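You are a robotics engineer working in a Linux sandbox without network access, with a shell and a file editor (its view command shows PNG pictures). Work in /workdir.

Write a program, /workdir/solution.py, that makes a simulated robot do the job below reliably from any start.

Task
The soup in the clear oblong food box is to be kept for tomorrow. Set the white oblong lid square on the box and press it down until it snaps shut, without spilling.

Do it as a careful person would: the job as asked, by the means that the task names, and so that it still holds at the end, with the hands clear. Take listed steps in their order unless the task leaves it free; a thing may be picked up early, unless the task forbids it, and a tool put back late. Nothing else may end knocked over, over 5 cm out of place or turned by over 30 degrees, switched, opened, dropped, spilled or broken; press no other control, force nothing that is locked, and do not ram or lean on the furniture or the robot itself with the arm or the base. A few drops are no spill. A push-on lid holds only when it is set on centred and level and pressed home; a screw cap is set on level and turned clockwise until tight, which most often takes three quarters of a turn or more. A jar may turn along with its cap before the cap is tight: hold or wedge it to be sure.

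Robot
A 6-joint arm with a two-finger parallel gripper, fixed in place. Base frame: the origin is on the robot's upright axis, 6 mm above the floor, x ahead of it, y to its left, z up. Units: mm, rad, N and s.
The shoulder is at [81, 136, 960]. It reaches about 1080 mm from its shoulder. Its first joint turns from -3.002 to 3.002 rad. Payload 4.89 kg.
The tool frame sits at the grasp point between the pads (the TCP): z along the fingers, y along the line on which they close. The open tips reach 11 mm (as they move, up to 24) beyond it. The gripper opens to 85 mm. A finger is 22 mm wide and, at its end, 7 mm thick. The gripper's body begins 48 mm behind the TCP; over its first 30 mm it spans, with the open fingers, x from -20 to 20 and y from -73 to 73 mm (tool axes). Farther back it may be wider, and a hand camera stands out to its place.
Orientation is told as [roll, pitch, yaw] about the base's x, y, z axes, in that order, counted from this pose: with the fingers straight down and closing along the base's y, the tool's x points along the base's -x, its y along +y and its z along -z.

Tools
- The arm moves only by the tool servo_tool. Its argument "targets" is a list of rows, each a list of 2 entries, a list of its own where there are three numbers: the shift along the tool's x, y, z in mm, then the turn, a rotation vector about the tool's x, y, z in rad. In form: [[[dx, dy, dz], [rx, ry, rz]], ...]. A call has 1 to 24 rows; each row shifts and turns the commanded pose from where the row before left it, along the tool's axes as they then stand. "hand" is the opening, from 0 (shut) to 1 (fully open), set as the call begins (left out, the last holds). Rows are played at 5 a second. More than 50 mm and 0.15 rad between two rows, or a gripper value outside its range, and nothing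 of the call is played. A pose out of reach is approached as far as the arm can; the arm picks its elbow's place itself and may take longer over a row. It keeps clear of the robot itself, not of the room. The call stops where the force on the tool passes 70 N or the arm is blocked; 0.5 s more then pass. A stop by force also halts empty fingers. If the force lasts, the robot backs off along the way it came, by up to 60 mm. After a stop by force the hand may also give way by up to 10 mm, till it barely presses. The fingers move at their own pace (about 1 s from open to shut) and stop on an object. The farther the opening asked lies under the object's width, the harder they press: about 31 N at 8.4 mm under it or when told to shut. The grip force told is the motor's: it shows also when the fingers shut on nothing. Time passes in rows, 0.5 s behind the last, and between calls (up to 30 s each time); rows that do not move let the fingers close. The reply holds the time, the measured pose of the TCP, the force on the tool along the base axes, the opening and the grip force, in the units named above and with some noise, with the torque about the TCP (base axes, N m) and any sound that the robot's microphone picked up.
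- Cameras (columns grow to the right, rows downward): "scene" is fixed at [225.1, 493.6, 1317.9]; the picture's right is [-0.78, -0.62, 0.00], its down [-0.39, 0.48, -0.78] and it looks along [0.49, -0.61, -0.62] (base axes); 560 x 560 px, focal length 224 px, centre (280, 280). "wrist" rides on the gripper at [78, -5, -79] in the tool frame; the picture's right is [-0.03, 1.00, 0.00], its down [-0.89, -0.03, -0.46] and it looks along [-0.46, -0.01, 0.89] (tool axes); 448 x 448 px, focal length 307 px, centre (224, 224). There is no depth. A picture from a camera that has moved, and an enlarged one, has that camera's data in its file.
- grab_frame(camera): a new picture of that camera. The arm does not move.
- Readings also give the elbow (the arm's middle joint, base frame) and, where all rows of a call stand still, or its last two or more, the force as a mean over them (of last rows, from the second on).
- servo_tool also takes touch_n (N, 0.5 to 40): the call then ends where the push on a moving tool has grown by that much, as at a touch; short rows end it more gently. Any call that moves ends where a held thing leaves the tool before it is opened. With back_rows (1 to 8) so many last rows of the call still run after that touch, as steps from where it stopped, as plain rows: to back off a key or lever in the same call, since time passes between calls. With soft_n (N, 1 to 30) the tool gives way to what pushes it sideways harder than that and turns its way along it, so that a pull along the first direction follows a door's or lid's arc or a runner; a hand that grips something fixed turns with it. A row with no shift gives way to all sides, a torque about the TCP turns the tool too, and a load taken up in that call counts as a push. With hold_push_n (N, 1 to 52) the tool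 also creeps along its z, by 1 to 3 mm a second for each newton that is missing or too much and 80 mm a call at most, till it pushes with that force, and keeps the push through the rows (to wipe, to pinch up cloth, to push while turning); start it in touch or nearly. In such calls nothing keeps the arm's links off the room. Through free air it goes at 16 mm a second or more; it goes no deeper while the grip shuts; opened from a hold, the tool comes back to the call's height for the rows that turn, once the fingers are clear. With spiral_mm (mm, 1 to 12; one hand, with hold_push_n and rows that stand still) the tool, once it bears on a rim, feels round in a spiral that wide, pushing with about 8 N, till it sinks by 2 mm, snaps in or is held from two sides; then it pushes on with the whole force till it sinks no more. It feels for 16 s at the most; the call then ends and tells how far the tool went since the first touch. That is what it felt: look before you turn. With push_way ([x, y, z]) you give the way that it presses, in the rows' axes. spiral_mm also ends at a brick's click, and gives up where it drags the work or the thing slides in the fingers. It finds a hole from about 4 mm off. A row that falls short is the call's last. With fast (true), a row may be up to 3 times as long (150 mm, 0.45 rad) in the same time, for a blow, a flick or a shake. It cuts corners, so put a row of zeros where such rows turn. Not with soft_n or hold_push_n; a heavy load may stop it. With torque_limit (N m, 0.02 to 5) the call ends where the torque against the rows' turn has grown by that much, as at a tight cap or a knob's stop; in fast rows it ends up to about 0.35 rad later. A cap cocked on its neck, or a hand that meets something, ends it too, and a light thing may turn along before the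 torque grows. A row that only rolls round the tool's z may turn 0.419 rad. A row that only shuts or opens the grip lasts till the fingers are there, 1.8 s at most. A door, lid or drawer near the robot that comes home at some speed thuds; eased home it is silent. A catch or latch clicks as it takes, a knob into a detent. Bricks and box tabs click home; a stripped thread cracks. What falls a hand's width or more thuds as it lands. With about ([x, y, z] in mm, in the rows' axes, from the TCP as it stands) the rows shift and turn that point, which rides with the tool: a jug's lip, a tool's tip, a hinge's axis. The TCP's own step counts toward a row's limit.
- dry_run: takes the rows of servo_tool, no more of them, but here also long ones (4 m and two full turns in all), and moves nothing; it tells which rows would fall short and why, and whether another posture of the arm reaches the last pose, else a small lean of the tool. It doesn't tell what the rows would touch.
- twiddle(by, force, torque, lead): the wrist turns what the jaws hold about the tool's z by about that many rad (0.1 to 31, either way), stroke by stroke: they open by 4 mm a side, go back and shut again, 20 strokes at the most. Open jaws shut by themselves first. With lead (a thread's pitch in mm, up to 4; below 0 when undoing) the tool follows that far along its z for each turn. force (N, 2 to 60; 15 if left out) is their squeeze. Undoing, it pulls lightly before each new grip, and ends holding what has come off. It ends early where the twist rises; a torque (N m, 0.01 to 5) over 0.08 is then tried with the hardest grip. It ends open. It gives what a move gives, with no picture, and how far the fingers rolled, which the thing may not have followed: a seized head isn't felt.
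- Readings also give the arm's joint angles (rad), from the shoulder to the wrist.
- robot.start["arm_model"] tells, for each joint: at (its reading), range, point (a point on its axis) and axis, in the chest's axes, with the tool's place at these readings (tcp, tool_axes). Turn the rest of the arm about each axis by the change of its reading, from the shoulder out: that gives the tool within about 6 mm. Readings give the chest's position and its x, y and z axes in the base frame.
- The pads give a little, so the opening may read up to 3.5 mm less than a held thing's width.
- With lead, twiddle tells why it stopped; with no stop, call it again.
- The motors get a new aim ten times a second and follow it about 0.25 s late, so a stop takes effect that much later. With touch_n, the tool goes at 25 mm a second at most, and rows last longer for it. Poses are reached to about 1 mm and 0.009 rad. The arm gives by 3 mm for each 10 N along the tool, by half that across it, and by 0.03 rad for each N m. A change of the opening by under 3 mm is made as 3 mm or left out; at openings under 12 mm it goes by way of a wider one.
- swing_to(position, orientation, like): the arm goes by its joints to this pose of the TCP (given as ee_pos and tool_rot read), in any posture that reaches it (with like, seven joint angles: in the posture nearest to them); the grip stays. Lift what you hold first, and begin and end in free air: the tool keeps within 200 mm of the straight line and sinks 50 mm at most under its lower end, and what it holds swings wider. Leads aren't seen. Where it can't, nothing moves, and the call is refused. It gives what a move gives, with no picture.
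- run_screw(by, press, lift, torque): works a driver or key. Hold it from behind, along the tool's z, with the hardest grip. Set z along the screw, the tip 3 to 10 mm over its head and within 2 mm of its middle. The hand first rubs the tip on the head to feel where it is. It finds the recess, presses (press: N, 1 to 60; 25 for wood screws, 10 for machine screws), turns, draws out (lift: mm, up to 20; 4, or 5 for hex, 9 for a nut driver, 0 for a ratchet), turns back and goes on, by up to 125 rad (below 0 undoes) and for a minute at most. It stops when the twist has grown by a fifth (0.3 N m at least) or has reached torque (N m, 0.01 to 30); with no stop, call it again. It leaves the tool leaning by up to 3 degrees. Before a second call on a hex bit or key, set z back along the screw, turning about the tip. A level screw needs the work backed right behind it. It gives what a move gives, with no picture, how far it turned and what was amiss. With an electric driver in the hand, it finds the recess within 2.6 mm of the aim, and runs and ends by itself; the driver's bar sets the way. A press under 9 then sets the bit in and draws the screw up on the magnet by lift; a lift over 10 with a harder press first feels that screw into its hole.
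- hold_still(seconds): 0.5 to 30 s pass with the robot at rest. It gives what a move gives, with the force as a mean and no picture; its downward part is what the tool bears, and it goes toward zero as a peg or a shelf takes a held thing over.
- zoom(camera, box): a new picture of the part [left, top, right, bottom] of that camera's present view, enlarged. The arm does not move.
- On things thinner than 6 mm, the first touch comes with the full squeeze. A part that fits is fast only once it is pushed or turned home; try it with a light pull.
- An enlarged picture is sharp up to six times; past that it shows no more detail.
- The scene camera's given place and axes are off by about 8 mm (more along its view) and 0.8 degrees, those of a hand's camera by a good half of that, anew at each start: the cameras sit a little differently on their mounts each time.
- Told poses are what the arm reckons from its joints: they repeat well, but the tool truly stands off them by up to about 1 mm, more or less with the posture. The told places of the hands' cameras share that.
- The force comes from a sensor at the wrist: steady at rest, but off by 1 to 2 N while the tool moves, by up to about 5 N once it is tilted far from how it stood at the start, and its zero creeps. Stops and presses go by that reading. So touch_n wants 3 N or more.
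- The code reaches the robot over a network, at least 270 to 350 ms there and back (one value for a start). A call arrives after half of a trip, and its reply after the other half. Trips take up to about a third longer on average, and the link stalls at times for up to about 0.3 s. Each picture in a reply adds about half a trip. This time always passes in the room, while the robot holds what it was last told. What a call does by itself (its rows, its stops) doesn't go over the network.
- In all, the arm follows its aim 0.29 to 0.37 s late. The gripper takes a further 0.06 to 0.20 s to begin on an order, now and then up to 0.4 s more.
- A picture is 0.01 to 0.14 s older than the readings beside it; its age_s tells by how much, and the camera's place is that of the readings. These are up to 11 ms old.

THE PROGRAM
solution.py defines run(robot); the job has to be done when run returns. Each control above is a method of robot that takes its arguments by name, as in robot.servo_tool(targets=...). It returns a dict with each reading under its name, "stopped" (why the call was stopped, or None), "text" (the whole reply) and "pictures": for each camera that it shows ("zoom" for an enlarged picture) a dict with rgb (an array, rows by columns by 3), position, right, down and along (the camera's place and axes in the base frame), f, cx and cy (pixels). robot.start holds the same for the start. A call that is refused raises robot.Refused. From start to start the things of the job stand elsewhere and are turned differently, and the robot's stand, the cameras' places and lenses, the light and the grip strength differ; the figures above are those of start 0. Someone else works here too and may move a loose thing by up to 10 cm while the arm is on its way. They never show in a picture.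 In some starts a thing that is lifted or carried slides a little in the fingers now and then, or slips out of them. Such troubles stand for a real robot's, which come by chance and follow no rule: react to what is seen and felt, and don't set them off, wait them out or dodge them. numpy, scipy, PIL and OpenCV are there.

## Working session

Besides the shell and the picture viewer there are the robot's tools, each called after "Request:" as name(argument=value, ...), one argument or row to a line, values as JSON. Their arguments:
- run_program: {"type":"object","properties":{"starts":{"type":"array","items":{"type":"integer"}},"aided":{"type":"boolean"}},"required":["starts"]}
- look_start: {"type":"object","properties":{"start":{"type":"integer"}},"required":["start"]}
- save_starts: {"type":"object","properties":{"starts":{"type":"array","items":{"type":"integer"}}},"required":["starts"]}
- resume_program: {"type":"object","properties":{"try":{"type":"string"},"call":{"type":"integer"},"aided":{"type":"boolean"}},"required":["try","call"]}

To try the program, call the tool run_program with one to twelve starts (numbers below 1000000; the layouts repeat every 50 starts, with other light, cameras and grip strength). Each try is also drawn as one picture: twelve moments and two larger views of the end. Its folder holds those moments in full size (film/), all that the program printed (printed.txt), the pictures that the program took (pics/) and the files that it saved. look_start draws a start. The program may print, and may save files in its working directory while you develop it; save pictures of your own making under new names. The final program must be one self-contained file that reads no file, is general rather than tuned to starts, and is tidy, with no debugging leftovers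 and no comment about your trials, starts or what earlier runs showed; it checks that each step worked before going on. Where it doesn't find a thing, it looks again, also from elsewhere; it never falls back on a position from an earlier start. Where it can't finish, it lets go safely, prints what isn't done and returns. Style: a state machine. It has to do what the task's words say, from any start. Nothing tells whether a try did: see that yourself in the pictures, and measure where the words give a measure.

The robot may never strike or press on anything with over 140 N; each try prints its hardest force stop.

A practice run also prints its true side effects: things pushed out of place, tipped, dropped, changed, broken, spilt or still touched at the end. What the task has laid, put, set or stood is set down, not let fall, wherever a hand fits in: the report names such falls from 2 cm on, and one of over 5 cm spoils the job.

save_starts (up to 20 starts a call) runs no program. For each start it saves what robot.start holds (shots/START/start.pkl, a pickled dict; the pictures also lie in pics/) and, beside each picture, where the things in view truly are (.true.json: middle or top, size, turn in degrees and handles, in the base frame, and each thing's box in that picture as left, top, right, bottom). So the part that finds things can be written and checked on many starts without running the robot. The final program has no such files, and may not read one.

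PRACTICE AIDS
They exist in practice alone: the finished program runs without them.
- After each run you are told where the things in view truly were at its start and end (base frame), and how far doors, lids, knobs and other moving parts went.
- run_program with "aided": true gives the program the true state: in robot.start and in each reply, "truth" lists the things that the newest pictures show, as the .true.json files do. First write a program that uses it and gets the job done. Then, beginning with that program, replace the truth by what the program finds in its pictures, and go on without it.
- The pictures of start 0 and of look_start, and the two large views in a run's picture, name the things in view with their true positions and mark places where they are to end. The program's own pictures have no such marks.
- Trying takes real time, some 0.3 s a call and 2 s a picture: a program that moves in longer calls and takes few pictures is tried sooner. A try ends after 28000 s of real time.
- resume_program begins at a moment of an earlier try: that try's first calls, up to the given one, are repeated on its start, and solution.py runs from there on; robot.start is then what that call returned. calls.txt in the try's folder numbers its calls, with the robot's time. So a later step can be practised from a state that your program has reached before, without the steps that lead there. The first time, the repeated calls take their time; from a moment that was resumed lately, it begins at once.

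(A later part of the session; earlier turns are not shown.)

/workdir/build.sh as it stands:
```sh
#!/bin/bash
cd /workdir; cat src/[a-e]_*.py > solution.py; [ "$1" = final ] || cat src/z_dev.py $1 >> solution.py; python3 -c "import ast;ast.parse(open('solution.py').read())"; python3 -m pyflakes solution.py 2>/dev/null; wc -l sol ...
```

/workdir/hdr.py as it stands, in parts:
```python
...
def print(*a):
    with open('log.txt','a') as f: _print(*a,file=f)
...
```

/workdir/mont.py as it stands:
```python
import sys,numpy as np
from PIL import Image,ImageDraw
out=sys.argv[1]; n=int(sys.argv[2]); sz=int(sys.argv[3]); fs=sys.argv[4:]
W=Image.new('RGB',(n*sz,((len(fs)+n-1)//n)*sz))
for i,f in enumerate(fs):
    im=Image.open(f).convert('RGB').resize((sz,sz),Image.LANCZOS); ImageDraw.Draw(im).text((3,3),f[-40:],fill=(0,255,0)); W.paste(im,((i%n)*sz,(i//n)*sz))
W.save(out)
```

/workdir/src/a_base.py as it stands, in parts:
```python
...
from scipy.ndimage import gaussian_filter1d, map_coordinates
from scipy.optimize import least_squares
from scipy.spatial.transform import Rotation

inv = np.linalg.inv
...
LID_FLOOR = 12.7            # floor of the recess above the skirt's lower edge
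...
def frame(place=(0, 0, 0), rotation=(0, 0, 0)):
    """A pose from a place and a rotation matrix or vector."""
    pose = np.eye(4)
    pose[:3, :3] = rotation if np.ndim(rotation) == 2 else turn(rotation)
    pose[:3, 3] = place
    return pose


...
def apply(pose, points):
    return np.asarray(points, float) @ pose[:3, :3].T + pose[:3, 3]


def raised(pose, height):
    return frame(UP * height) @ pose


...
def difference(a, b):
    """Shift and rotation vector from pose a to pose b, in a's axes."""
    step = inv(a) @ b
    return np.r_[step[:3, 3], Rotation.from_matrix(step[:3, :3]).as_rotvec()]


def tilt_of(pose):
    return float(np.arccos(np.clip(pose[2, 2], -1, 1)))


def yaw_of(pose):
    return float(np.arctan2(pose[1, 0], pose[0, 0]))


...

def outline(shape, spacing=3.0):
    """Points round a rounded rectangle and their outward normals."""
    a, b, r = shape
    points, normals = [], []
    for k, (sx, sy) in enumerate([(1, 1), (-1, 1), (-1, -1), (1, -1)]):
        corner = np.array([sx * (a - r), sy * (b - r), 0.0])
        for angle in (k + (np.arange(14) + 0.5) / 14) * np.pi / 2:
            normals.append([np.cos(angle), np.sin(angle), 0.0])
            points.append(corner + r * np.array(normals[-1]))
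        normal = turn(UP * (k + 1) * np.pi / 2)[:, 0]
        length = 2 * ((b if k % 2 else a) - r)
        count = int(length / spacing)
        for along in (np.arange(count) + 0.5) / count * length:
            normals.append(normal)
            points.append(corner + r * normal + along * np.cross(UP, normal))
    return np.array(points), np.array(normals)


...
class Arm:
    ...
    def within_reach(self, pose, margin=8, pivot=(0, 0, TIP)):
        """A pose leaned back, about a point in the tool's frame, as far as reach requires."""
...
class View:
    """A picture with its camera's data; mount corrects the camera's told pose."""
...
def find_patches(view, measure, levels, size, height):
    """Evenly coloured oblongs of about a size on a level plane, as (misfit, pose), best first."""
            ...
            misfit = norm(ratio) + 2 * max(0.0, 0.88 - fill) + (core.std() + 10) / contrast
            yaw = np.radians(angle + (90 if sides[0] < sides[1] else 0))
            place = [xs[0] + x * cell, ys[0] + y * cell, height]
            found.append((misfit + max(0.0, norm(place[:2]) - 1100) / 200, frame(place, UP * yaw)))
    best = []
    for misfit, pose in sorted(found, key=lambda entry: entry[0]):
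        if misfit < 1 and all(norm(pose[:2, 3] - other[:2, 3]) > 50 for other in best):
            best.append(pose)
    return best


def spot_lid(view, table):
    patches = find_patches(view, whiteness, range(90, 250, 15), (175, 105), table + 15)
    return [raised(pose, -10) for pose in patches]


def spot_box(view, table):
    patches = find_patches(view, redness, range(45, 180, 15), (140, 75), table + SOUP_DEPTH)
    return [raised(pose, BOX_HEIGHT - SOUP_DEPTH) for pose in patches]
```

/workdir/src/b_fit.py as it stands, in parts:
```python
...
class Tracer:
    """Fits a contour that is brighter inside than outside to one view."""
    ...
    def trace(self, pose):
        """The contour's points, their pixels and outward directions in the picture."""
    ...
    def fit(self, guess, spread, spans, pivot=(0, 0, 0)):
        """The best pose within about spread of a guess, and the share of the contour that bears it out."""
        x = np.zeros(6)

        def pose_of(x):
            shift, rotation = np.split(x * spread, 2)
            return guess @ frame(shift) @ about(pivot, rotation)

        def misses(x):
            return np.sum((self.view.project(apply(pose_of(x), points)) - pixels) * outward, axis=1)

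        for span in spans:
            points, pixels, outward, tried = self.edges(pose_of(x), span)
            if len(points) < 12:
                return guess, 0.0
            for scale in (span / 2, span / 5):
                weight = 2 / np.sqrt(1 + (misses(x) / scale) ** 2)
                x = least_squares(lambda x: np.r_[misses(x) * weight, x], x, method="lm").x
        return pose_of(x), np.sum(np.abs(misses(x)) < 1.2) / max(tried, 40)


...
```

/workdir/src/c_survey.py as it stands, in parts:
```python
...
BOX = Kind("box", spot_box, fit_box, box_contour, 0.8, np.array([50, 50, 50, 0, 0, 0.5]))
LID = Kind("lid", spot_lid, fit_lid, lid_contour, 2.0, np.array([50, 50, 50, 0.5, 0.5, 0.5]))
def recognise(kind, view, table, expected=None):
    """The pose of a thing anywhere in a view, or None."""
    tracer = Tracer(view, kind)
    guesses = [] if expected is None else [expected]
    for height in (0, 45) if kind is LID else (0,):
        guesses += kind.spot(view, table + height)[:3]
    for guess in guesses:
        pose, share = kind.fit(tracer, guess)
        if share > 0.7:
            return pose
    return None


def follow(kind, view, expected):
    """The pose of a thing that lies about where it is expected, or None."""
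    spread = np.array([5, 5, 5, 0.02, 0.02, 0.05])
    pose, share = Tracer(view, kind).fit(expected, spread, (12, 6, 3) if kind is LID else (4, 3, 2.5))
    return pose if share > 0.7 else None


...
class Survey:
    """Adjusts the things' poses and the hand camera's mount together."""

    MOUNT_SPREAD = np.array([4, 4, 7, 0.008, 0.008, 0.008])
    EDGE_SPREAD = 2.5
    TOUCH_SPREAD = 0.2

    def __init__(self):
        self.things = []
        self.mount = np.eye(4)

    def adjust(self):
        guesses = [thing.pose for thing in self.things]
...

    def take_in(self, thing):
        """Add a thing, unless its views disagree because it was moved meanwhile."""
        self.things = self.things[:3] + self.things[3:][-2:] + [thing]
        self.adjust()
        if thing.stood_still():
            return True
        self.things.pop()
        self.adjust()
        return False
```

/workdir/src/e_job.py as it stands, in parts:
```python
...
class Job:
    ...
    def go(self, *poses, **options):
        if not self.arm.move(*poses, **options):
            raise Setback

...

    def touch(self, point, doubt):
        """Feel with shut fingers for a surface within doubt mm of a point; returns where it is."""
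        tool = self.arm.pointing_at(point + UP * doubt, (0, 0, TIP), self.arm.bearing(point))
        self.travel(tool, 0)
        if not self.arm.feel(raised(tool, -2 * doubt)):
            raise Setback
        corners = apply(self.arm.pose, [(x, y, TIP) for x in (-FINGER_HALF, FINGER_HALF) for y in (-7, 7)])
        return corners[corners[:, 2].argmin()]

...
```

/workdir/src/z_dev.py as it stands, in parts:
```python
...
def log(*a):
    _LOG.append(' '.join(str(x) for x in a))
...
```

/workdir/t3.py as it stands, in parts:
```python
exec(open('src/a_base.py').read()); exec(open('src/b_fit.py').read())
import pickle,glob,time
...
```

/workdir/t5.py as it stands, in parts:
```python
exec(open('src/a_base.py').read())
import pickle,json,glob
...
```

```bash
cd /workdir && head -16 runs/015_start10/log.txt | cut -c1-200; cat > ovf.py <<'EOF'
# overlay of recognise() on pictures: ovf.py kind table files...
import sys,json,glob
for f in sorted(glob.glob('/workdir/src/[a-e]_*.py')): exec(open(f).read())
from PIL import Image
def load(f,gap=None):
    p=json.load(open(f[:-4]+'.json')); p['rgb']=np.array(Image.open(f).convert('RGB')); return View(p)
if __name__=='__main__':
    kind=BOX if sys.argv[1]=='box' else LID; ims=[]
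    for f in sys.argv[3:]:
        v=load(f); tr=Tracer(v,kind); im=cv2.resize(v.rgb.astype(np.uint8),(896,896),interpolation=cv2.INTER_CUBIC); k=896/v.rgb.shape[0]
        for g in kind.spot(v,float(sys.argv[2]))[:2]:
            pose,q=kind.fit(tr,g); print(f[-14:],round(q,2),pose[:3,3].round(1),np.degrees([yaw_of(pose),tilt_of(pose)]).round(1))
            for p in tr.trace(pose)[1]: cv2.circle(im,tuple(int(x) for x in (p+.5)*k),1,(0,255,0),-1)
        ims.append(im)
    while len(ims)%2: ims.append(ims[0]*0)
    cv2.imwrite('/tmp/m.png',np.vstack([np.hstack(ims[i:i+2]) for i in range(0,len(ims),2)])[...,::-1])
EOF
python3 ovf.py box 757 $(ls runs/015_start10/pics/*wrist.png | sed -n 2,5p); python3 -c "
from PIL import Image; Image.open('/tmp/m.png').resize((1200,1200)).save('/tmp/m.png')"
```

```text
measure_box #0 t=0
    #2 14 {'hand': 1.0} [938.4 112.6 1022.1] [-0.004 -0.117 0.126] F [-0.4 0.4 -0.1] gap 85.1 0.2
    #5 17 {'hand': 1.0} [862.6 112.5 943.9] [0.000 0.002 -1.749] F [-0.6 0.9 0.1] gap 85.1 0.1
    #7 16 {'hand': 1.0} [913.4 175.9 928.7] [0.001 0.000 0.155] F [-0.4 -0.3 0.0] gap 85.1 0.1
    #9 16 {'hand': 1.0} [928.7 170.1 944.2] [-0.009 0.000 2.053] F [-0.4 0.4 -0.4] gap 85.1 0.0
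  take_in False box [912 125 787] tilt 0 err [-3.7 0.7 -12.2] 0.3 slope [0.000 0.000] rms [1.03 7.88 2.24 7.00] M [0.0 0.0 0.0][0.0 0.0 0.0]
measure_box #10 t=19.7
    #11 16 {'hand': 1.0} [915.6 130.6 1020.8] [0.000 -0.051 0.146] F [0.2 0.5 -0.3] gap 85.1 0.1
    #14 16 {'hand': 1.0} [862.6 111.5 943.9] [0.002 0.002 -1.749] F [0.4 0.4 0.1] gap 85.1 0.0
    #16 16 {'hand': 1.0} [914.1 175.6 928.0] [-0.002 0.003 0.153] F [0.0 -0.4 0.4] gap 85.1 0.0
    #18 16 {'hand': 1.0} [927.9 169.7 943.9] [-0.017 0.005 2.054] F [-0.4 0.1 0.5] gap 85.1 0.0
  take_in False box [912 125 787] tilt 0 err [-1.8 1.0 -9.3] 0.1 slope [0.000 0.000] rms [3.55 2.72 4.15 2.52] M [0.0 0.0 0.0][0.0 0.0 0.0]
measure_box #19 t=40.1
    #20 16 {'hand': 1.0} [916.2 131.1 1020.5] [-0.002 -0.053 0.154] F [-0.4 1.0 -0.2] gap 85.1 0.1
    #23 16 {'hand': 1.0} [862.9 112.0 943.1] [0.002 0.002 -1.747] F [-0.2 0.6 -0.1] gap 85.1 0.0
    #25 16 {'hand': 1.0} [914.1 175.7 927.7] [0.000 0.002 0.150] F [-0.3 0.4 0.5] gap 85.1 0.0
/003_wrist.png 1.0 [905.6 129.8 818.7] [40.1  0.6]
/007_wrist.png 0.99 [917.7 127.9 820.3] [39.9  0.8]
/009_wrist.png 0.92 [906.3 128.5 820.3] [40.1  0.5]
/012_wrist.png 0.98 [908.4 118.2 821.1] [40.2  1. ]
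```

View /tmp/m.png

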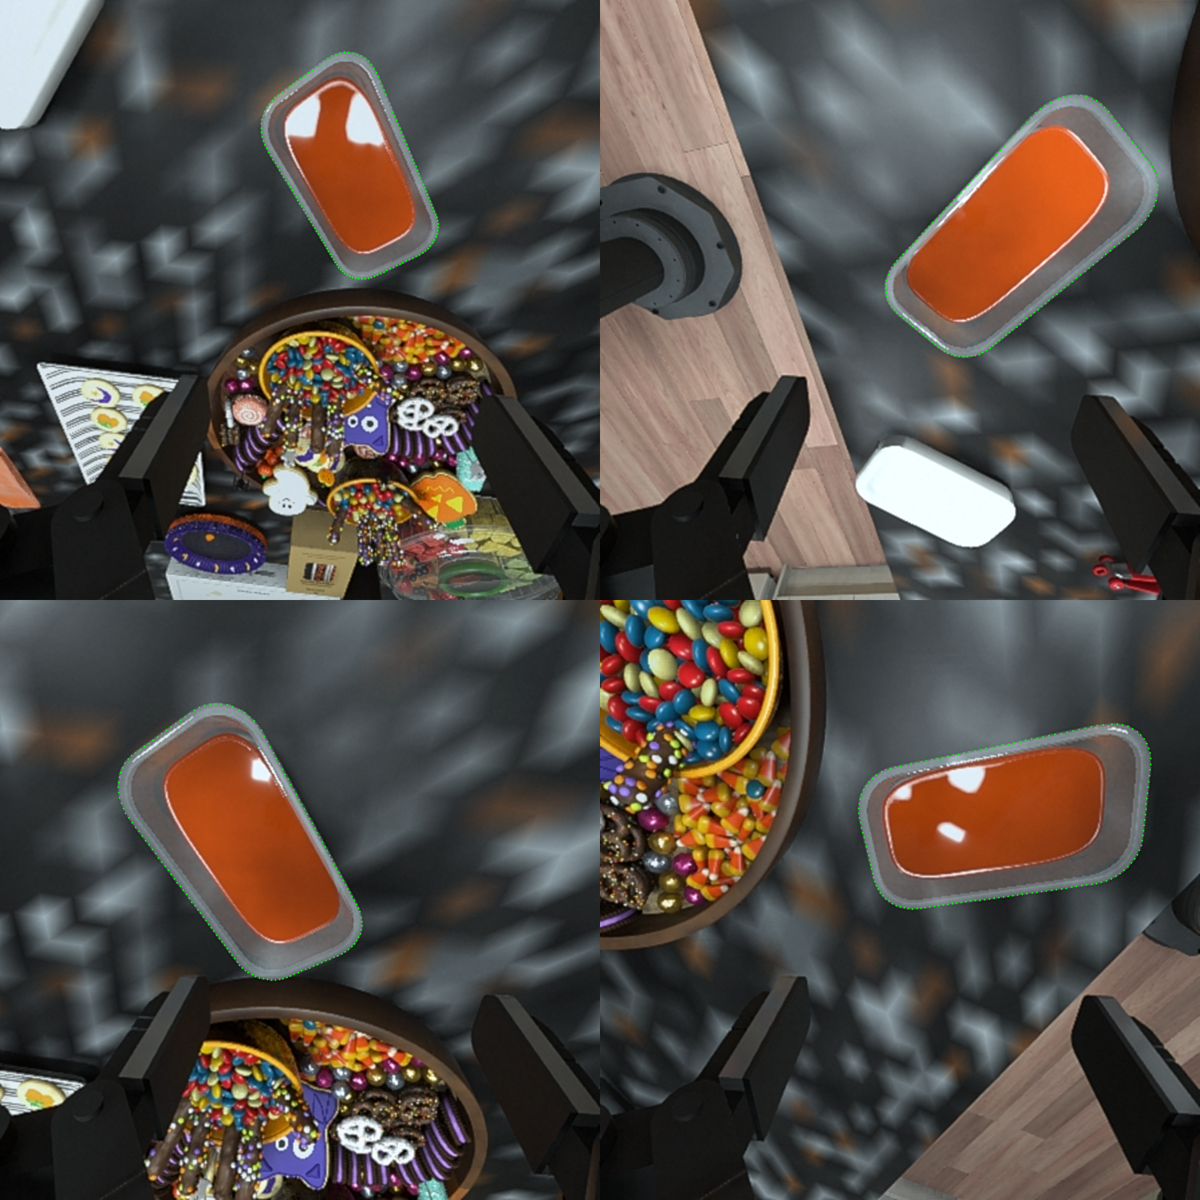

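```bash
cd /workdir && python3 - <<'EOF'
import os; os.chdir('/workdir')
s=open('src/a_base.py').read()
s=s.replace("from scipy.optimize import least_squares\n","")
s=s.replace('''def outline(shape''','''def solve(misses, x, trust, scales):
    """Gauss-Newton steps on x, which is drawn toward zero; misses beyond a step's scale count less."""
    unit = np.eye(len(x))
    for scale in scales:
        miss = misses(x)
        slope = np.array([(misses(x + 1e-4 * row) - miss) / 1e-4 for row in unit])
        weighted = slope * trust / (1 + (miss / scale) ** 2)
        x = x - np.linalg.solve(weighted @ slope.T + unit, weighted @ miss + x)
    return x


def outline(shape''')
open('src/a_base.py','w').write(s)
s=open('src/b_fit.py').read()
i=s.index("            for scale in (span / 2"); j=s.index("        return pose_of(x), np.sum")
s=s[:i]+"            x = solve(misses, x, 4.0, np.divide(span, (2, 3, 5, 5)))\n"+s[j:]
open('src/b_fit.py','w').write(s)
s=open('src/c_survey.py').read()
i=s.index("    for guess in guesses:"); j=s.index("def follow")
s=s[:i]+'''    best = None, 0.7
    for guess in guesses:
        best = max(best, kind.fit(tracer, guess), key=lambda fit: fit[1])
        if best[1] > 0.92:
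            break
    return best[0]


'''+s[j:]
s=s.replace('''    guesses = [] if expected is None else [expected]
    for height in (0, 45) if kind is LID else (0,):
        guesses += kind.spot(view, table + height)[:3]
''','''    guesses = kind.spot(view, table) + ([] if expected is None else [expected])
''')
i=s.index("    EDGE_SPREAD"); j=s.index("    def take_in")
s=s[:i]+'''    EDGE_TRUST = 0.16
    TOUCH_TRUST = 25.0

    def __init__(self):
        self.things = []
        self.mount = np.eye(4)

    def adjust(self):
        guesses = [thing.pose for thing in self.things]
        touches = [(thing, point) for thing in self.things for point in thing.floor_points]

        def misses(x):
            self.mount = frame(*np.split(x[:6] * self.MOUNT_SPREAD, 2))
            seen = []
            for thing, guess, change in zip(self.things, guesses, x[6:].reshape(-1, 6)):
                thing.pose = guess @ frame(*np.split(change * thing.kind.freedom, 2))
                for view, *_ in thing.sightings:
                    view.camera = view.told @ self.mount
                seen += thing.misses()
            felt = [apply(inv(thing.pose), point)[2] - LID_FLOOR for thing, point in touches]
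            return np.concatenate([felt] + seen)

        x = np.r_[difference(np.eye(4), self.mount) / self.MOUNT_SPREAD, np.zeros(6 * len(guesses))]
        trust = np.where(np.arange(len(misses(x))) < len(touches), self.TOUCH_TRUST, self.EDGE_TRUST)
        misses(solve(misses, x, trust, (30, 10, 3, 1.5, 0.8, 0.8)))

'''+s[j:]
open('src/c_survey.py','w').write(s)
s=open('src/a_base.py').read()
s=s.replace('''    patches = find_patches(view, whiteness, range(90, 250, 15), (175, 105), table + 15)
    return [raised(pose, -10) for pose in patches]''','''    """Likely poses of the lid, on the table or up on the box."""
    return [raised(pose, -10) for height in (15, 60)
            for pose in find_patches(view, whiteness, range(90, 250, 15), (175, 105), table + height)]''')
s=s.replace("    return best\n\n\ndef spot_lid","    return best[:3]\n\n\ndef spot_lid")
s=s.replace('''def spot_box(view, table):
''','''def spot_box(view, table):
    """Likely poses of the box, told by the soup in it."""
''')
open('src/a_base.py','w').write(s)
s=open('src/e_job.py').read()
s=s.replace('''    def touch(self''','''    def withdraw(self):
        tool = self.arm.aim
        self.go(self.arm.within_reach(raised(tool, max(30.0, self.table + 250 - tool[2, 3]))))

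    def touch(self''')
open('src/e_job.py','w').write(s)
EOF
./build.sh
```

```text
1000 solution.py
```

Request:
run_program(
  starts=[10,0,1,3,4,5],
  aided=true,
)

```text
start 10: the program ran to its end; ended at 126 s after 60 calls; force stops 0; side effects: none; picture: runs/016_start10/film.png
truly, at the start (base frame, mm): food box middle [912.0, 125.0, 787.0], turned 40.0 degrees; lid middle [838.0, -162.0, 770.0], turned -37.0 degrees
truly, at the end (base frame, mm): food box middle [911.0, 122.0, 787.0], turned 40.0 degrees; lid middle [911.0, 122.0, 816.0], turned 40.0 degrees; chocolate pretzel rod middle [1098.0, 174.0, 816.0], turned -101.0 degrees; candy corn middle [1061.0, 223.0, 776.0], turned 82.0 degrees; candy corn middle [1068.0, 217.0, 778.0], turned -112.0 degrees; chocolate bean bowl middle [1116.0, 133.0, 795.0], turned -87.0 degrees; candy corn middle [1057.0, 248.0, 780.0], turned -77.0 degrees; chocolate pretzel rod middle [1140.0, 98.0, 816.0], turned -114.0 degrees; candy corn middle [1080.0, 232.0, 778.0], turned -175.0 degrees; chocolate pretzel rod middle [1153.0, 161.0, 820.0], turned -81.0 degrees; candy corn middle [1075.0, 241.0, 775.0], turned -158.0 degrees; candy corn middle [1072.0, 260.0, 781.0], turned 115.0 degrees; chocolate pretzel rod middle [1157.0, 114.0, 817.0], turned -89.0 degrees; candy corn middle [1095.0, 229.0, 779.0], turned -112.0 degrees; chocolate pretzel rod middle [1161.0, 141.0, 817.0], turned -97.0 degrees; candy corn middle [1069.0, 267.0, 774.0], turned 50.0 degrees
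The lid is on the box and has snapped shut.

start 0: the program ran to its end; ended at 211 s after 92 calls; force stops 0; side effects: none; picture: runs/016_start0/film.png
truly, at the start (base frame, mm): food box middle [908.0, 376.0, 784.0], turned -163.0 degrees
truly, at the end (base frame, mm): food box middle [910.0, 379.0, 784.0], turned -163.0 degrees; lid middle [910.0, 379.0, 813.0], turned -163.0 degrees; candy corn middle [1089.0, 328.0, 773.0], turned 85.0 degrees; candy corn middle [1098.0, 365.0, 778.0], turned 118.0 degrees; candy corn middle [1105.0, 382.0, 778.0], turned -110.0 degrees; candy corn middle [1097.0, 322.0, 775.0], turned -110.0 degrees; chocolate bean middle [1093.0, 295.0, 776.0], turned -100.0 degrees; candy corn middle [1102.0, 346.0, 772.0], turned -155.0 degrees; candy corn middle [1109.0, 370.0, 774.0], turned 111.0 degrees; chocolate pretzel rod middle [1128.0, 281.0, 813.0], turned -98.0 degrees; candy corn middle [1108.0, 338.0, 775.0], turned -172.0 degrees; candy corn middle [1091.0, 278.0, 770.0], turned -78.0 degrees; candy corn middle [1109.0, 317.0, 769.0], turned -105.0 degrees; candy corn middle [1117.0, 315.0, 775.0], turned 43.0 degrees; candy corn middle [1122.0, 335.0, 776.0], turned -109.0 degrees; candy corn middle [1110.0, 299.0, 772.0], turned 2.0 degrees
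The lid is on the box and has snapped shut.

start 1: the program ran to its end; ended at 430 s after 206 calls; force stops 0; side effects: none; picture: runs/016_start1/film.png
truly, at the start (base frame, mm): food box middle [886.0, 95.0, 786.0], turned -10.0 degrees
truly, at the end (base frame, mm): food box middle [879.0, 95.0, 786.0], turned -10.0 degrees; lid middle [879.0, 95.0, 815.0], turned -10.0 degrees; chocolate pretzel rod middle [1135.0, 199.0, 815.0], turned -102.0 degrees; chocolate bean middle [1100.0, 215.0, 778.0], turned -103.0 degrees; candy corn middle [1115.0, 205.0, 775.0], turned 2.0 degrees; candy corn middle [1098.0, 248.0, 775.0], turned 82.0 degrees; chocolate bean bowl middle [1152.0, 157.0, 794.0], turned -88.0 degrees; candy corn middle [1118.0, 218.0, 774.0], turned -1.0 degrees; chocolate pretzel rod middle [1177.0, 122.0, 815.0], turned -115.0 degrees; candy corn middle [1106.0, 242.0, 777.0], turned -113.0 degrees; candy corn middle [1126.0, 233.0, 778.0], turned 40.0 degrees; candy corn middle [1118.0, 236.0, 771.0], turned -108.0 degrees; candy corn middle [1118.0, 257.0, 777.0], turned -176.0 degrees; chocolate pretzel rod middle [1194.0, 138.0, 817.0], turned -89.0 degrees; candy corn middle [1140.0, 216.0, 767.0], turned 36.0 degrees; candy corn middle [1141.0, 229.0, 774.0], turned 31.0 degrees
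The lid is on the box and has snapped shut.

start 3: the program ran to its end; ended at 137 s after 63 calls; force stops 0; side effects: none; picture: runs/016_start3/film.png
truly, at the start (base frame, mm): food box middle [970.0, 306.0, 780.0], turned 93.0 degrees
truly, at the end (base frame, mm): food box middle [973.0, 308.0, 780.0], turned 93.0 degrees; lid middle [973.0, 308.0, 810.0], turned -87.0 degrees; candy corn middle [1108.0, 329.0, 773.0], turned -75.0 degrees; chocolate pretzel rod middle [1151.0, 257.0, 810.0], turned -100.0 degrees; candy corn middle [1112.0, 305.0, 769.0], turned 83.0 degrees; chocolate bean middle [1116.0, 272.0, 772.0], turned -102.0 degrees; candy corn middle [1110.0, 285.0, 767.0], turned 124.0 degrees; candy corn middle [1120.0, 299.0, 772.0], turned -111.0 degrees; candy corn middle [1115.0, 363.0, 774.0], turned -129.0 degrees; candy corn middle [1123.0, 342.0, 774.0], turned 116.0 degrees; candy corn middle [1113.0, 255.0, 767.0], turned -80.0 degrees; candy corn middle [1119.0, 349.0, 768.0], turned 52.0 degrees; candy corn middle [1126.0, 323.0, 769.0], turned -157.0 degrees; candy corn middle [1132.0, 314.0, 771.0], turned -174.0 degrees; candy corn middle [1124.0, 295.0, 763.0], turned 71.0 degrees; candy corn middle [1130.0, 359.0, 774.0], turned -111.0 degrees
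The lid is on the box and has snapped shut.

start 4: the program ran to its end; ended at 137 s after 65 calls; force stops 0; side effects: none; picture: runs/016_start4/film.png
truly, at the start (base frame, mm): food box middle [931.0, 113.0, 791.0], turned -145.0 degrees
truly, at the end (base frame, mm): food box middle [931.0, 110.0, 791.0], turned -145.0 degrees; lid middle [931.0, 110.0, 821.0], turned 35.0 degrees; chocolate pretzel rod middle [1156.0, 73.0, 821.0], turned -107.0 degrees; chocolate bean middle [1123.0, 92.0, 783.0], turned -109.0 degrees; candy corn middle [1132.0, 118.0, 783.0], turned -118.0 degrees; candy corn middle [1137.0, 80.0, 780.0], turned -4.0 degrees; candy corn middle [1141.0, 93.0, 779.0], turned -7.0 degrees; candy corn middle [1145.0, 132.0, 782.0], turned 179.0 degrees; candy corn middle [1151.0, 108.0, 783.0], turned 35.0 degrees; candy corn middle [1140.0, 142.0, 780.0], turned -164.0 degrees; candy corn middle [1143.0, 112.0, 776.0], turned -113.0 degrees; candy corn middle [1151.0, 164.0, 782.0], turned 102.0 degrees; candy corn middle [1159.0, 127.0, 783.0], turned -117.0 degrees; candy corn middle [1165.0, 102.0, 779.0], turned 26.0 degrees; candy corn middle [1164.0, 151.0, 779.0], turned 43.0 degrees; candy corn middle [1163.0, 121.0, 778.0], turned -157.0 degrees
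The lid is on the box and has snapped shut.

start 5: the program ran to its end; ended at 134 s after 61 calls; force stops 0; side effects: none; picture: runs/016_start5/film.png
truly, at the start (base frame, mm): food box middle [925.0, 171.0, 786.0], turned 76.0 degrees
truly, at the end (base frame, mm): food box middle [927.0, 172.0, 786.0], turned 76.0 degrees; lid middle [927.0, 172.0, 815.0], turned -104.0 degrees; candy corn middle [1111.0, 137.0, 775.0], turned 79.0 degrees; chocolate bean middle [1111.0, 104.0, 778.0], turned -106.0 degrees; candy corn middle [1118.0, 131.0, 778.0], turned -116.0 degrees; candy corn middle [1124.0, 173.0, 780.0], turned 112.0 degrees; chocolate pretzel rod middle [1145.0, 87.0, 816.0], turned -104.0 degrees; candy corn middle [1108.0, 88.0, 773.0], turned -84.0 degrees; candy corn middle [1126.0, 155.0, 774.0], turned -161.0 degrees; candy corn middle [1133.0, 190.0, 780.0], turned -116.0 degrees; candy corn middle [1131.0, 145.0, 777.0], turned -178.0 degrees; candy corn middle [1136.0, 177.0, 777.0], turned 105.0 degrees; candy corn middle [1129.0, 106.0, 774.0], turned -4.0 degrees; candy corn middle [1126.0, 93.0, 775.0], turned -1.0 degrees; candy corn middle [1130.0, 125.0, 771.0], turned -111.0 degrees; candy corn middle [1138.0, 122.0, 778.0], turned 37.0 degrees
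The lid is on the box and has snapped shut.
```

```bash
cd /workdir && cat > lg.sh <<'EOF'
for d in "$@"; do echo "== $d"; grep -v '^    #' $d/log.txt | sed -E 's/STOP stopped in row ([0-9]+): the force on the tool changed.* \[\]/touch r\1/; s/; the commanded pose is//; s/ slope \[0.000 0.000\]//; s/ tilt 0//; s/take_in True//; s/ M \[.*//' | tr '\n' '~' | sed 's/~  / | /g' | tr '~' '\n' | cut -c1-420; done
EOF
bash lg.sh runs/016*
```

```text
== runs/016_start0
measure_box #0 t=0 |  box [908 376 784] err [-0.4 0.3 -5.5] 0.4 rms [0.38 0.35 0.52 0.39]
measure_lid #10 t=20.5 |  lid [906 -102 767] tilt 3 err [-0.5 -0.1 -2.0] -0.0 slope [-0.061 -0.004] rms [0.26 0.33 0.24 0.38]
feel_lid #19 t=42.4 | #21 touch r22 [-0.5 -0.5 0.5] | touch 2.1 over table 23.3 lean 0.0 | felt lid [906 -102 767] tilt 3 err [-0.5 -0.1 0.3] 0.0 slope [-0.060 -0.004] box [908 376 784] err [-0.8 0.1 -0.7] 0.6 dz -0.9
grasp #22 t=54.4 | box_unmoved True True 0.84 | plan (1, '[0.0 43.0 13.8]', '[-0.06 0.00]', 30, 9, -1.32) 0.1s | #28 STOP stopped in row 2: the held thing left the tool  [] [-0.2 0.2 2.4]
recover #29 t=68.1
let_go #29 t=68.1
measure_lid #31 t=72.0 |  lid [892 -98 767] tilt 3 err [-0.1 0.2 0.2] 0.5 slope [-0.060 -0.002] rms [0.13 0.23 0.31 0.17]
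feel_lid #39 t=91.2 | #41 touch r11 [-0.4 0.7 1.1] | touch -0.04 over table 17.6 lean 0.0 | felt lid [892 -98 767] tilt 3 err [-0.1 0.1 -0.2] 0.5 slope [-0.059 -0.002] box [908 376 784] err [-0.8 0.1 -1.0] 0.5 dz -0.7
grasp #42 t=101.2 | box_unmoved False True 1.0
measure_box #42 t=101.2 |  box [908 376 784] err [-0.7 0.1 -1.2] 0.4 rms [0.30 0.37 0.60 0.60]
grasp #51 t=123.4 | box_unmoved True True 0.84 | plan (1, '[0.0 43.0 13.8]', '[-0.06 0.00]', 43, 9, -1.24) 0.1s | grip change [-0.0 0.0 0.0][0.0 -0.0 -0.0] share 0.35 gap 12.0 31.0 [892 -97 782] tilt 3 err [-0.5 -0.5 -0.1] -0.4 slope [0.060 0.004]
bring_over #60 t=141.2 | grip change [0.0 -0.0 0.0][-0.0 -0.0 0.0] share 0.35 gap 12.0 30.7 [908 376 844] err [-0.0 0.7 -0.4] 0.4 slope [0.004 -0.002] | box_unmoved True True 0.49
set_on #63 t=146.0 | #72 touch r6 [-0.6 0.1 0.8] | set at [-2.5 -1.8 -8.0][-0.0 0.1 0.0]
let_go #72 t=165.3
measure_lid #74 t=169.1 |  lid [909 379 814] err [0.1 -0.6 -0.0] 0.4 slope [0.002 -0.006] rms [0.24 0.24 0.29 0.32]
press #82 t=186.2 | #84 touch r10 [0.0 0.6 1.1] | touch 0.1 over table 65.1 lean 0.1 | #89 STOP None ['heard: snap'] [-1.8 0.2 13.9]
finish #91 t=209.2
end 92 211.3
== runs/016_start1
measure_box #0 t=0 |  box [886 95 786] err [0.6 -0.5 2.5] 0.2 rms [0.25 0.33 0.50 0.46]
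measure_lid #10 t=20.0 |  lid [884 -85 769] tilt 3 err [0.4 -0.2 3.5] 0.4 slope [-0.060 -0.005] rms [0.23 0.20 0.14 0.19]
feel_lid #19 t=40.2 | #21 touch r24 [0.3 0.3 1.2] | touch -2.88 over table 15.8 lean 0.0 | felt lid [884 -85 769] tilt 3 err [0.4 -0.2 0.7] 0.4 slope [-0.060 -0.004] box [886 95 786] err [0.6 -0.5 -0.0] 0.2 dz -0.6
grasp #22 t=52.6 | box_unmoved True True 0.92 | plan (1, '[0.0 43.0 13.1]', '[0.00 0.00]', 59, 70, 1.2) 0.0s | #29 STOP stopped in row 3: the held thing left the tool  [] [0.5 0.3 -0.6]
recover #29 t=66.2
let_go #29 t=66.2
measure_lid #31 t=69.8 |  lid [889 -84 769] tilt 3 err [0.4 -1.0 0.9] -0.0 slope [-0.061 -0.005] rms [0.20 0.37 0.11 0.27]
feel_lid #39 t=87.9 | #41 touch r11 [0.0 0.0 1.0] | touch -0.42 over table 17.6 lean 0.0 | felt lid [889 -84 769] tilt 3 err [0.4 -1.1 0.0] 0.0 slope [-0.059 -0.003] box [886 95 786] err [0.6 -0.5 -0.5] 0.2 dz -0.5
grasp #42 t=97.7 | box_unmoved False True 1.0
measure_box #42 t=97.7 | NOT recognised box |  box [886 95 786] err [0.7 -0.4 -0.5] 0.2 rms [0.27 0.30 0.40 0.49]
grasp #54 t=119.1 | box_unmoved True True 0.92 | plan (-1, '[0.0 -43.0 13.1]', '[0.00 0.00]', 136, 94, 1.19) 0.0s | grip change [0.0 0.0 0.0][0.0 0.0 -0.0] share 0.35 gap 12.0 49.7 [890 -84 785] tilt 4 err [-0.1 -1.4 -1.1] -0.1 slope [0.059 0.005]
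bring_over #64 t=139.5 | grip change [-0.0 0.0 0.0][-0.0 -0.0 0.0] share 0.32 gap 12.0 50.0 [885 94 847] tilt 1 err [1.3 0.1 -0.3] 0.1 slope [0.002 -0.004] | box_unmoved True True 0.51
set_on #67 t=143.1 | #76 touch r6 [0.4 0.1 -0.5] | set at [-2.1 1.7 -4.8][-0.0 0.2 0.1]
put_back #76 t=161.6 | grip change [0.0 -0.0 0.0][-0.0 -0.0 0.0] share 0.38 gap 12.0 49.8 [889 -84 850] tilt 3 err [0.1 -1.5 -2.2] -0.1 slope [0.002 0.002] | #81 touch r8 [0.3 -0.3 0.1]
let_go #81 t=172.1
measure_lid #83 t=175.5 |  lid [889 -84 769] tilt 3 err [-0.0 -0.2 0.3] 0.2 slope [-0.061 -0.005] rms [0.12 0.35 0.14 0.31]
feel_lid #91 t=193.9 | #93 touch r10 [0.4 0.4 0.8] | touch 0.32 over table 18.4 lean 0.0 | felt lid [889 -84 769] tilt 3 err [-0.0 -0.3 -0.0] 0.2 slope [-0.061 -0.004] box [884 98 786] err [2.7 -3.4 -0.6] 0.2 dz -0.5
grasp #94 t=203.6 | box_unmoved False True 1.0
measure_box #94 t=203.6 | NOT recognised box |  box [884 98 786] err [0.1 -0.9 -0.4] 0.6 rms [0.43 0.35 0.50 0.54]
grasp #106 t=225.1 | box_unmoved True True 0.91 | plan (1, '[0.0 43.0 13.1]', '[0.00 0.00]', 54, 72, 1.19) 0.0s | grip change [0.6 -1.0 2.1][-2.1 -0.3 0.4] share 1.0 gap 12.0 50.1 [889 -84 785] tilt 4 err [-0.1 -0.5 1.0] 0.7 slope [0.063 -0.034]
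bring_over #116 t=245.5 | grip change [0.3 0.1 0.1][0.2 -0.2 0.0] share 1.0 gap 12.0 49.6 [883 98 846] err [1.0 -0.6 0.9] 0.4 slope [0.005 0.005] | box_unmoved True True 0.5
set_on #119 t=249.1 | #128 touch r4 [0.5 0.7 1.5] | set at [-2.1 -3.0 -3.7][-0.4 -0.2 -0.0]
put_back #128 t=267.2 | grip change [-0.6 1.0 -1.6][2.4 0.3 -0.1] share 1.0 gap 12.0 50.0 [890 -83 842] tilt 2 err [-0.3 -0.6 0.8] 0.4 slope [-0.014 0.044] | #133 touch r6 [0.4 0.2 -0.1]
let_go #133 t=277.1
measure_lid #135 t=280.5 |  lid [890 -83 769] tilt 3 err [0.0 -0.7 0.2] -0.2 slope [-0.060 0.000] rms [0.14 0.40 0.19 0.33]
feel_lid #143 t=298.6 | #145 touch r12 [0.2 0.2 0.7] | touch 0.47 over table 18.5 lean 0.0 | felt lid [890 -83 769] tilt 3 err [0.0 -0.7 0.1] -0.2 slope [-0.060 0.001] box [881 96 786] err [3.1 1.1 -0.4] 0.6 dz -0.4
grasp #146 t=308.6 | box_unmoved False True 1.0
measure_box #146 t=308.6 | NOT recognised box |  box [881 96 786] err [0.1 -0.2 -0.4] 0.2 rms [0.36 0.39 0.41 0.46]
grasp #158 t=330.0 | box_unmoved True True 0.9 | plan (1, '[0.0 43.0 13.1]', '[0.00 0.00]', 52, 75, 1.19) 0.0s | grip change [0.1 -0.2 1.9][-1.7 -0.3 0.5] share 1.0 gap 12.0 50.0 [890 -83 785] tilt 4 err [0.3 -0.6 0.4] -0.0 slope [0.065 -0.032]
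bring_over #168 t=350.4 | grip change [0.3 -0.7 0.4][-0.0 -0.2 -0.0] share 0.98 gap 12.0 49.5 [881 96 845] err [0.6 -0.7 1.7] 0.1 slope [0.007 0.002] | box_unmoved True True 0.51
set_on #171 t=354.0 | #180 touch r6 [0.1 -0.3 0.8] | set at [-1.3 -1.9 -6.7][0.1 -0.3 0.1]
let_go #180 t=372.4
measure_lid #182 t=376.1 |  lid [878 95 816] err [0.7 -1.0 0.3] -0.2 slope [-0.003 0.006] rms [0.21 0.29 0.34 0.27]
press #190 t=392.5 | #192 touch r11 [0.5 0.3 1.1] | touch 0.09 over table 65.0 lean 0.0 | #203 STOP None ['heard: snap'] [-7.1 1.6 36.4]
finish #205 t=427.3
end 206 429.4
== runs/016_start10
measure_box #0 t=0 |  box [912 125 787] err [-0.8 -0.7 0.4] 0.1 rms [0.52 0.24 0.36 0.25]
measure_lid #10 t=19.5 |  lid [838 -162 770] tilt 3 err [-0.6 0.4 -1.2] -0.4 slope [-0.059 0.010] rms [0.12 0.18 0.41 0.37]
feel_lid #19 t=39.8 | #21 touch r22 [-0.3 0.8 0.8] | touch 1.27 over table 17.3 lean 0.0 | felt lid [838 -162 770] tilt 3 err [-0.6 0.4 -0.7] -0.4 slope [-0.059 0.010] box [912 125 787] err [-0.8 -0.7 -0.6] 0.2 dz 0.2
grasp #22 t=51.6 | box_unmoved True True 0.91 | plan (1, '[0.0 43.0 13.1]', '[0.00 0.00]', 123, 76, 1.35) 0.0s | grip change [-0.1 0.3 1.0][0.3 -0.2 0.0] share 0.98 gap 12.0 61.4 [837 -162 785] tilt 3 err [0.0 0.5 0.5] 0.5 slope [0.062 -0.008]
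bring_over #31 t=66.1 | grip change [-0.1 -0.1 -0.0][0.3 -0.1 0.0] share 1.0 gap 12.0 60.9 [911 125 846] tilt 1 err [-0.5 -0.3 0.3] 0.0 slope [-0.002 0.002] | box_unmoved True True 0.44
set_on #34 t=70.1 | #43 touch r6 [-0.4 0.3 0.5] | set at [-2.0 -2.1 -6.2][-0.1 0.0 0.0]
let_go #43 t=88.1
measure_lid #45 t=91.6 |  lid [911 122 817] err [-0.1 -0.5 -0.3] -0.0 slope [-0.002 -0.001] rms [0.20 0.19 0.39 0.19]
press #53 t=108.3 | #55 touch r10 [0.4 -0.1 1.2] | touch -0.07 over table 65.1 lean 0.0 | #57 STOP None ['heard: snap'] [-0.9 0.1 6.0]
finish #59 t=123.9
end 60 125.9
== runs/016_start3
measure_box #0 t=0 | NOT recognised box |  box [970 306 780] err [1.6 1.9 -8.2] 0.5 rms [0.50 0.39 0.34]
measure_lid #10 t=20.4 |  lid [963 -131 764] tilt 3 err [-0.0 0.3 -1.8] 0.2 slope [-0.055 -0.006] rms [0.21 0.21 0.27 0.25]
feel_lid #19 t=41.6 | #21 touch r22 [0.5 -0.2 0.9] | touch 1.35 over table 26.5 lean 0.02 | felt lid [963 -131 764] tilt 3 err [-0.1 0.2 0.2] 0.3 slope [-0.055 -0.006] box [970 306 780] err [-0.1 0.6 0.7] 0.1 dz -0.4
grasp #22 t=53.2 | box_unmoved True True 0.99 | plan (-1, '[0.0 -43.0 12.9]', '[0.00 0.04]', 68, 8, -0.22) 0.1s | grip change [0.0 0.0 0.0][0.0 -0.0 -0.0] share 0.0 gap 12.0 97.0 [963 -131 777] tilt 3 err [0.1 0.7 1.3] 0.1 slope [0.051 0.005]
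bring_over #31 t=68.9 | grip change [-0.0 0.0 0.0][0.0 -0.0 -0.0] share 0.0 gap 12.0 97.7 [970 306 840] tilt 1 err [0.3 0.7 0.8] 0.1 slope [0.002 -0.002] | box_unmoved True True 0.6
set_on #34 t=73.2 | #43 touch r6 [0.0 -1.2 0.5] | set at [-2.3 3.4 -7.3][0.1 0.1 -0.1]
let_go #43 t=91.2
measure_lid #45 t=94.5 |  lid [973 309 811] err [-0.6 0.0 0.4] 0.2 slope [0.003 -0.025] rms [0.23 0.15 0.18 0.26]
press #53 t=113.5 | #55 touch r8 [-0.4 -0.1 0.6] | touch -0.15 over table 64.8 lean 0.21 | #60 STOP None ['heard: snap'] [-3.7 -1.4 13.6]
finish #62 t=134.8
end 63 136.8
== runs/016_start4
measure_box #0 t=0 |  box [931 113 791] err [0.1 -0.3 -4.5] 0.0 rms [0.33 0.43 0.32 0.29]
measure_lid #10 t=19.8 |  lid [919 -185 775] tilt 3 err [0.3 0.1 -6.6] -0.6 slope [-0.059 -0.004] rms [0.11 0.20 0.18 0.21]
feel_lid #19 t=40.5 | #21 touch r17 [-0.4 0.6 0.6] | touch 6.99 over table 23.6 lean 0.0 | felt lid [919 -185 775] tilt 3 err [0.2 0.1 0.7] -0.5 slope [-0.059 -0.002] box [931 113 791] err [-0.1 -0.3 1.2] 0.1 dz -0.4
grasp #22 t=51.4 | box_unmoved True True 0.92 | plan (1, '[0.0 43.0 13.1]', '[0.00 0.00]', 35, 55, 1.34) 0.0s | grip change [-0.2 0.3 0.7][-0.2 -0.1 -0.0] share 1.0 gap 12.0 44.6 [920 -185 789] tilt 3 err [-0.5 0.6 2.3] -0.4 slope [0.063 -0.006]
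bring_over #31 t=66.0 | grip change [0.2 0.1 -0.1][-0.1 -0.3 0.2] share 1.0 gap 12.0 44.0 [931 112 851] err [-0.1 0.8 2.1] 0.3 slope [0.005 0.003] | box_unmoved True True 0.55
set_on #34 t=69.9 | #43 touch r6 [-1.3 0.3 0.4] | set at [-1.6 -2.0 -7.6][-0.2 -0.3 -0.1]
let_go #43 t=88.1
measure_lid #45 t=91.6 |  lid [931 110 822] err [-0.4 -0.4 0.7] -0.4 slope [-0.002 -0.006] rms [0.15 0.17 0.37 0.13]
press #53 t=109.4 | #55 touch r9 [-0.5 0.6 -0.1] | touch -0.82 over table 64.0 lean 0.01 | #62 STOP None ['heard: snap'] [-6.6 0.5 21.1]
finish #64 t=134.8
end 65 136.7
== runs/016_start5
measure_box #0 t=0 |  box [925 171 786] err [0.7 -0.1 -9.5] 0.2 rms [0.39 0.20 0.50 0.27]
measure_lid #10 t=20.5 |  lid [885 -180 769] tilt 3 err [0.3 -0.1 -6.2] -0.5 slope [-0.059 -0.001] rms [0.13 0.26 0.23 0.34]
feel_lid #19 t=41.9 | #21 touch r18 [0.5 0.2 0.7] | touch 7.77 over table 28.8 lean 0.0 | felt lid [885 -180 769] tilt 3 err [0.4 -0.1 1.2] -0.4 slope [-0.059 -0.002] box [925 171 786] err [0.3 -0.2 0.5] 0.3 dz -0.6
grasp #22 t=52.8 | box_unmoved True True 0.96 | plan (-1, '[0.0 -43.0 13.1]', '[0.00 0.00]', 113, 72, -1.09) 0.0s | grip change [-0.7 0.1 0.6][0.8 -0.5 -0.2] share 1.0 gap 12.0 88.9 [885 -180 784] tilt 3 err [-0.3 -0.1 1.4] 0.5 slope [0.066 0.011]
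bring_over #31 t=68.1 | grip change [0.7 0.1 -0.2][-0.3 0.2 0.3] share 0.98 gap 12.0 88.9 [924 170 846] tilt 1 err [0.8 0.6 1.4] -0.1 slope [-0.003 -0.004] | box_unmoved True True 0.52
set_on #34 t=72.1 | #43 touch r6 [-0.2 0.5 1.9] | set at [-2.1 2.0 -7.6][0.2 -0.2 -0.0]
let_go #43 t=91.0
measure_lid #45 t=94.6 |  lid [927 172 817] err [0.7 0.3 0.4] 0.2 slope [-0.001 0.005] rms [0.18 0.25 0.19 0.22]
press #53 t=114.1 | #55 touch r11 [0.5 -0.3 0.8] | touch -0.17 over table 64.9 lean 0.0 | #58 STOP None ['heard: snap'] [-1.9 0.3 9.2]
finish #60 t=132.1
end 61 134.1
```

```bash
cd /workdir && for d in runs/016_start0 runs/016_start1 runs/015_start2; do echo $d; grep -B3 'left the tool' $d/log.txt | grep -v 'grip change\|^--\|STOP\|bring' | cut -c1-130; done; ls runs/016_start3/pics/*.png | xargs -n1 basename | tr '\n' ' '; ls runs/016_start0/pics/*.png | xargs -n1 basename| tr '\n' ' '
```

```text
runs/016_start0
    #26 7 {'touch_n': 3.0} [948.6 -99.3 802.6] [-0.003 -0.004 1.619] F [-0.5 -0.8 -0.3] gap 24.0 0.1
    #27 5 {} [947.9 -99.2 796.8] [-0.005 0.000 1.625] F [-0.7 0.2 0.2] gap 24.0 0.1
    #28 2 {'hand': 0.0} [948.1 -99.3 797.5] [-0.005 0.000 1.625] F [-0.2 0.2 2.4] gap 0.0 24.6
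runs/016_start1
    #27 6 {} [926.6 -74.4 798.8] [0.005 -0.061 -1.377] F [0.6 -0.1 0.0] gap 23.9 0.1
    #28 2 {'hand': 0.0} [926.6 -74.4 798.9] [0.005 -0.061 -1.377] F [0.3 0.0 -0.2] gap 12.0 50.1
    #29 3 {} [926.5 -74.6 813.7] [0.005 -0.061 -1.377] F [0.5 0.3 -0.6] gap 0.0 31.6
runs/015_start2
    #27 5 {} [891.1 -129.0 802.9] [0.122 -0.054 -1.918] F [0.6 0.2 0.6] gap 24.0 0.1
    #28 2 {'hand': 0.0} [891.1 -129.0 803.0] [0.122 -0.054 -1.918] F [0.7 0.9 0.6] gap 12.5 55.9
    #29 3 {} [891.5 -129.3 818.3] [0.122 -0.054 -1.918] F [0.1 0.4 -0.8] gap 0.0 32.5
    #88 5 {} [900.7 -132.2 885.3] [0.110 -0.056 -1.892] F [0.4 0.1 -1.3] gap 12.2 55.7
    #89 17 {} [925.0 81.1 883.2] [0.101 -0.005 -1.663] F [-0.2 0.4 -0.8] gap 0.0 45.0
    #119 3 {} [931.9 17.4 818.7] [0.107 -0.056 -1.672] F [0.5 0.3 -1.0] gap 12.2 55.5
    #121 5 {} [932.9 16.6 886.3] [0.096 -0.057 -1.672] F [0.4 0.2 -0.6] gap 0.0 31.0
    #151 3 {} [923.6 4.6 817.9] [0.126 -0.056 -1.700] F [0.2 0.3 -0.9] gap 12.5 55.8
    #153 5 {} [924.1 4.6 885.5] [0.112 -0.056 -1.698] F [0.2 0.8 -0.5] gap 0.0 30.8
    #181 5 {} [894.6 -10.3 803.5] [0.119 -0.061 -1.754] F [0.6 0.2 -0.2] gap 23.7 0.1
    #182 2 {'hand': 0.0} [894.6 -10.3 803.5] [0.119 -0.061 -1.754] F [0.7 0.1 0.0] gap 12.2 55.7
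    #183 3 {} [894.4 -10.1 818.0] [0.119 -0.061 -1.754] F [0.5 0.4 -0.4] gap 0.0 31.0
    #212 3 {} [893.1 -11.0 816.9] [0.131 -0.061 -1.752] F [0.0 0.4 -1.0] gap 12.2 55.4
    #214 5 {} [893.8 -10.4 873.8] [0.117 -0.063 -1.750] F [0.2 0.5 -0.6] gap 0.0 39.9
000_scene.png 000_wrist.png 001_scene.png 003_wrist.png 004_zoom.png 007_wrist.png 010_wrist.png 013_wrist.png 014_scene.png 017_wrist.png 019_wrist.png 022_wrist.png 025_wrist.png 031_zoom.png 034_wrist.png 040_wrist.png 044_wrist.png 045_zoom.png 063_wrist.png 065_wrist.png 068_wrist.png 070_wrist.png 000_scene.png 000_wrist.png 001_scene.png 003_wrist.png 004_zoom.png 007_wrist.png 010_wrist.png 013_wrist.png 015_scene.png 018_wrist.png 020_wrist.png 023_wrist.png 026_wrist.png 032_zoom.png 035_wrist.png 046_wrist.png 048_wrist.png 051_wrist.png 054_wrist.png 061_wrist.png 062_zoom.png 065_wrist.png 067_wrist.png 070_wrist.png 071_zoom.png 073_wrist.png 079_wrist.png 083_wrist.png 084_zoom.png 100_wrist.png 103_wrist.png 105_wrist.png 108_wrist.png 
```

```bash
cd /workdir && python3 mont.py /tmp/m.png 3 448 runs/016_start3/pics/0{34,40,44}_wrist.png runs/016_start0/pics/0{73,79,83}_wrist.png
```

```text
(no output)
```

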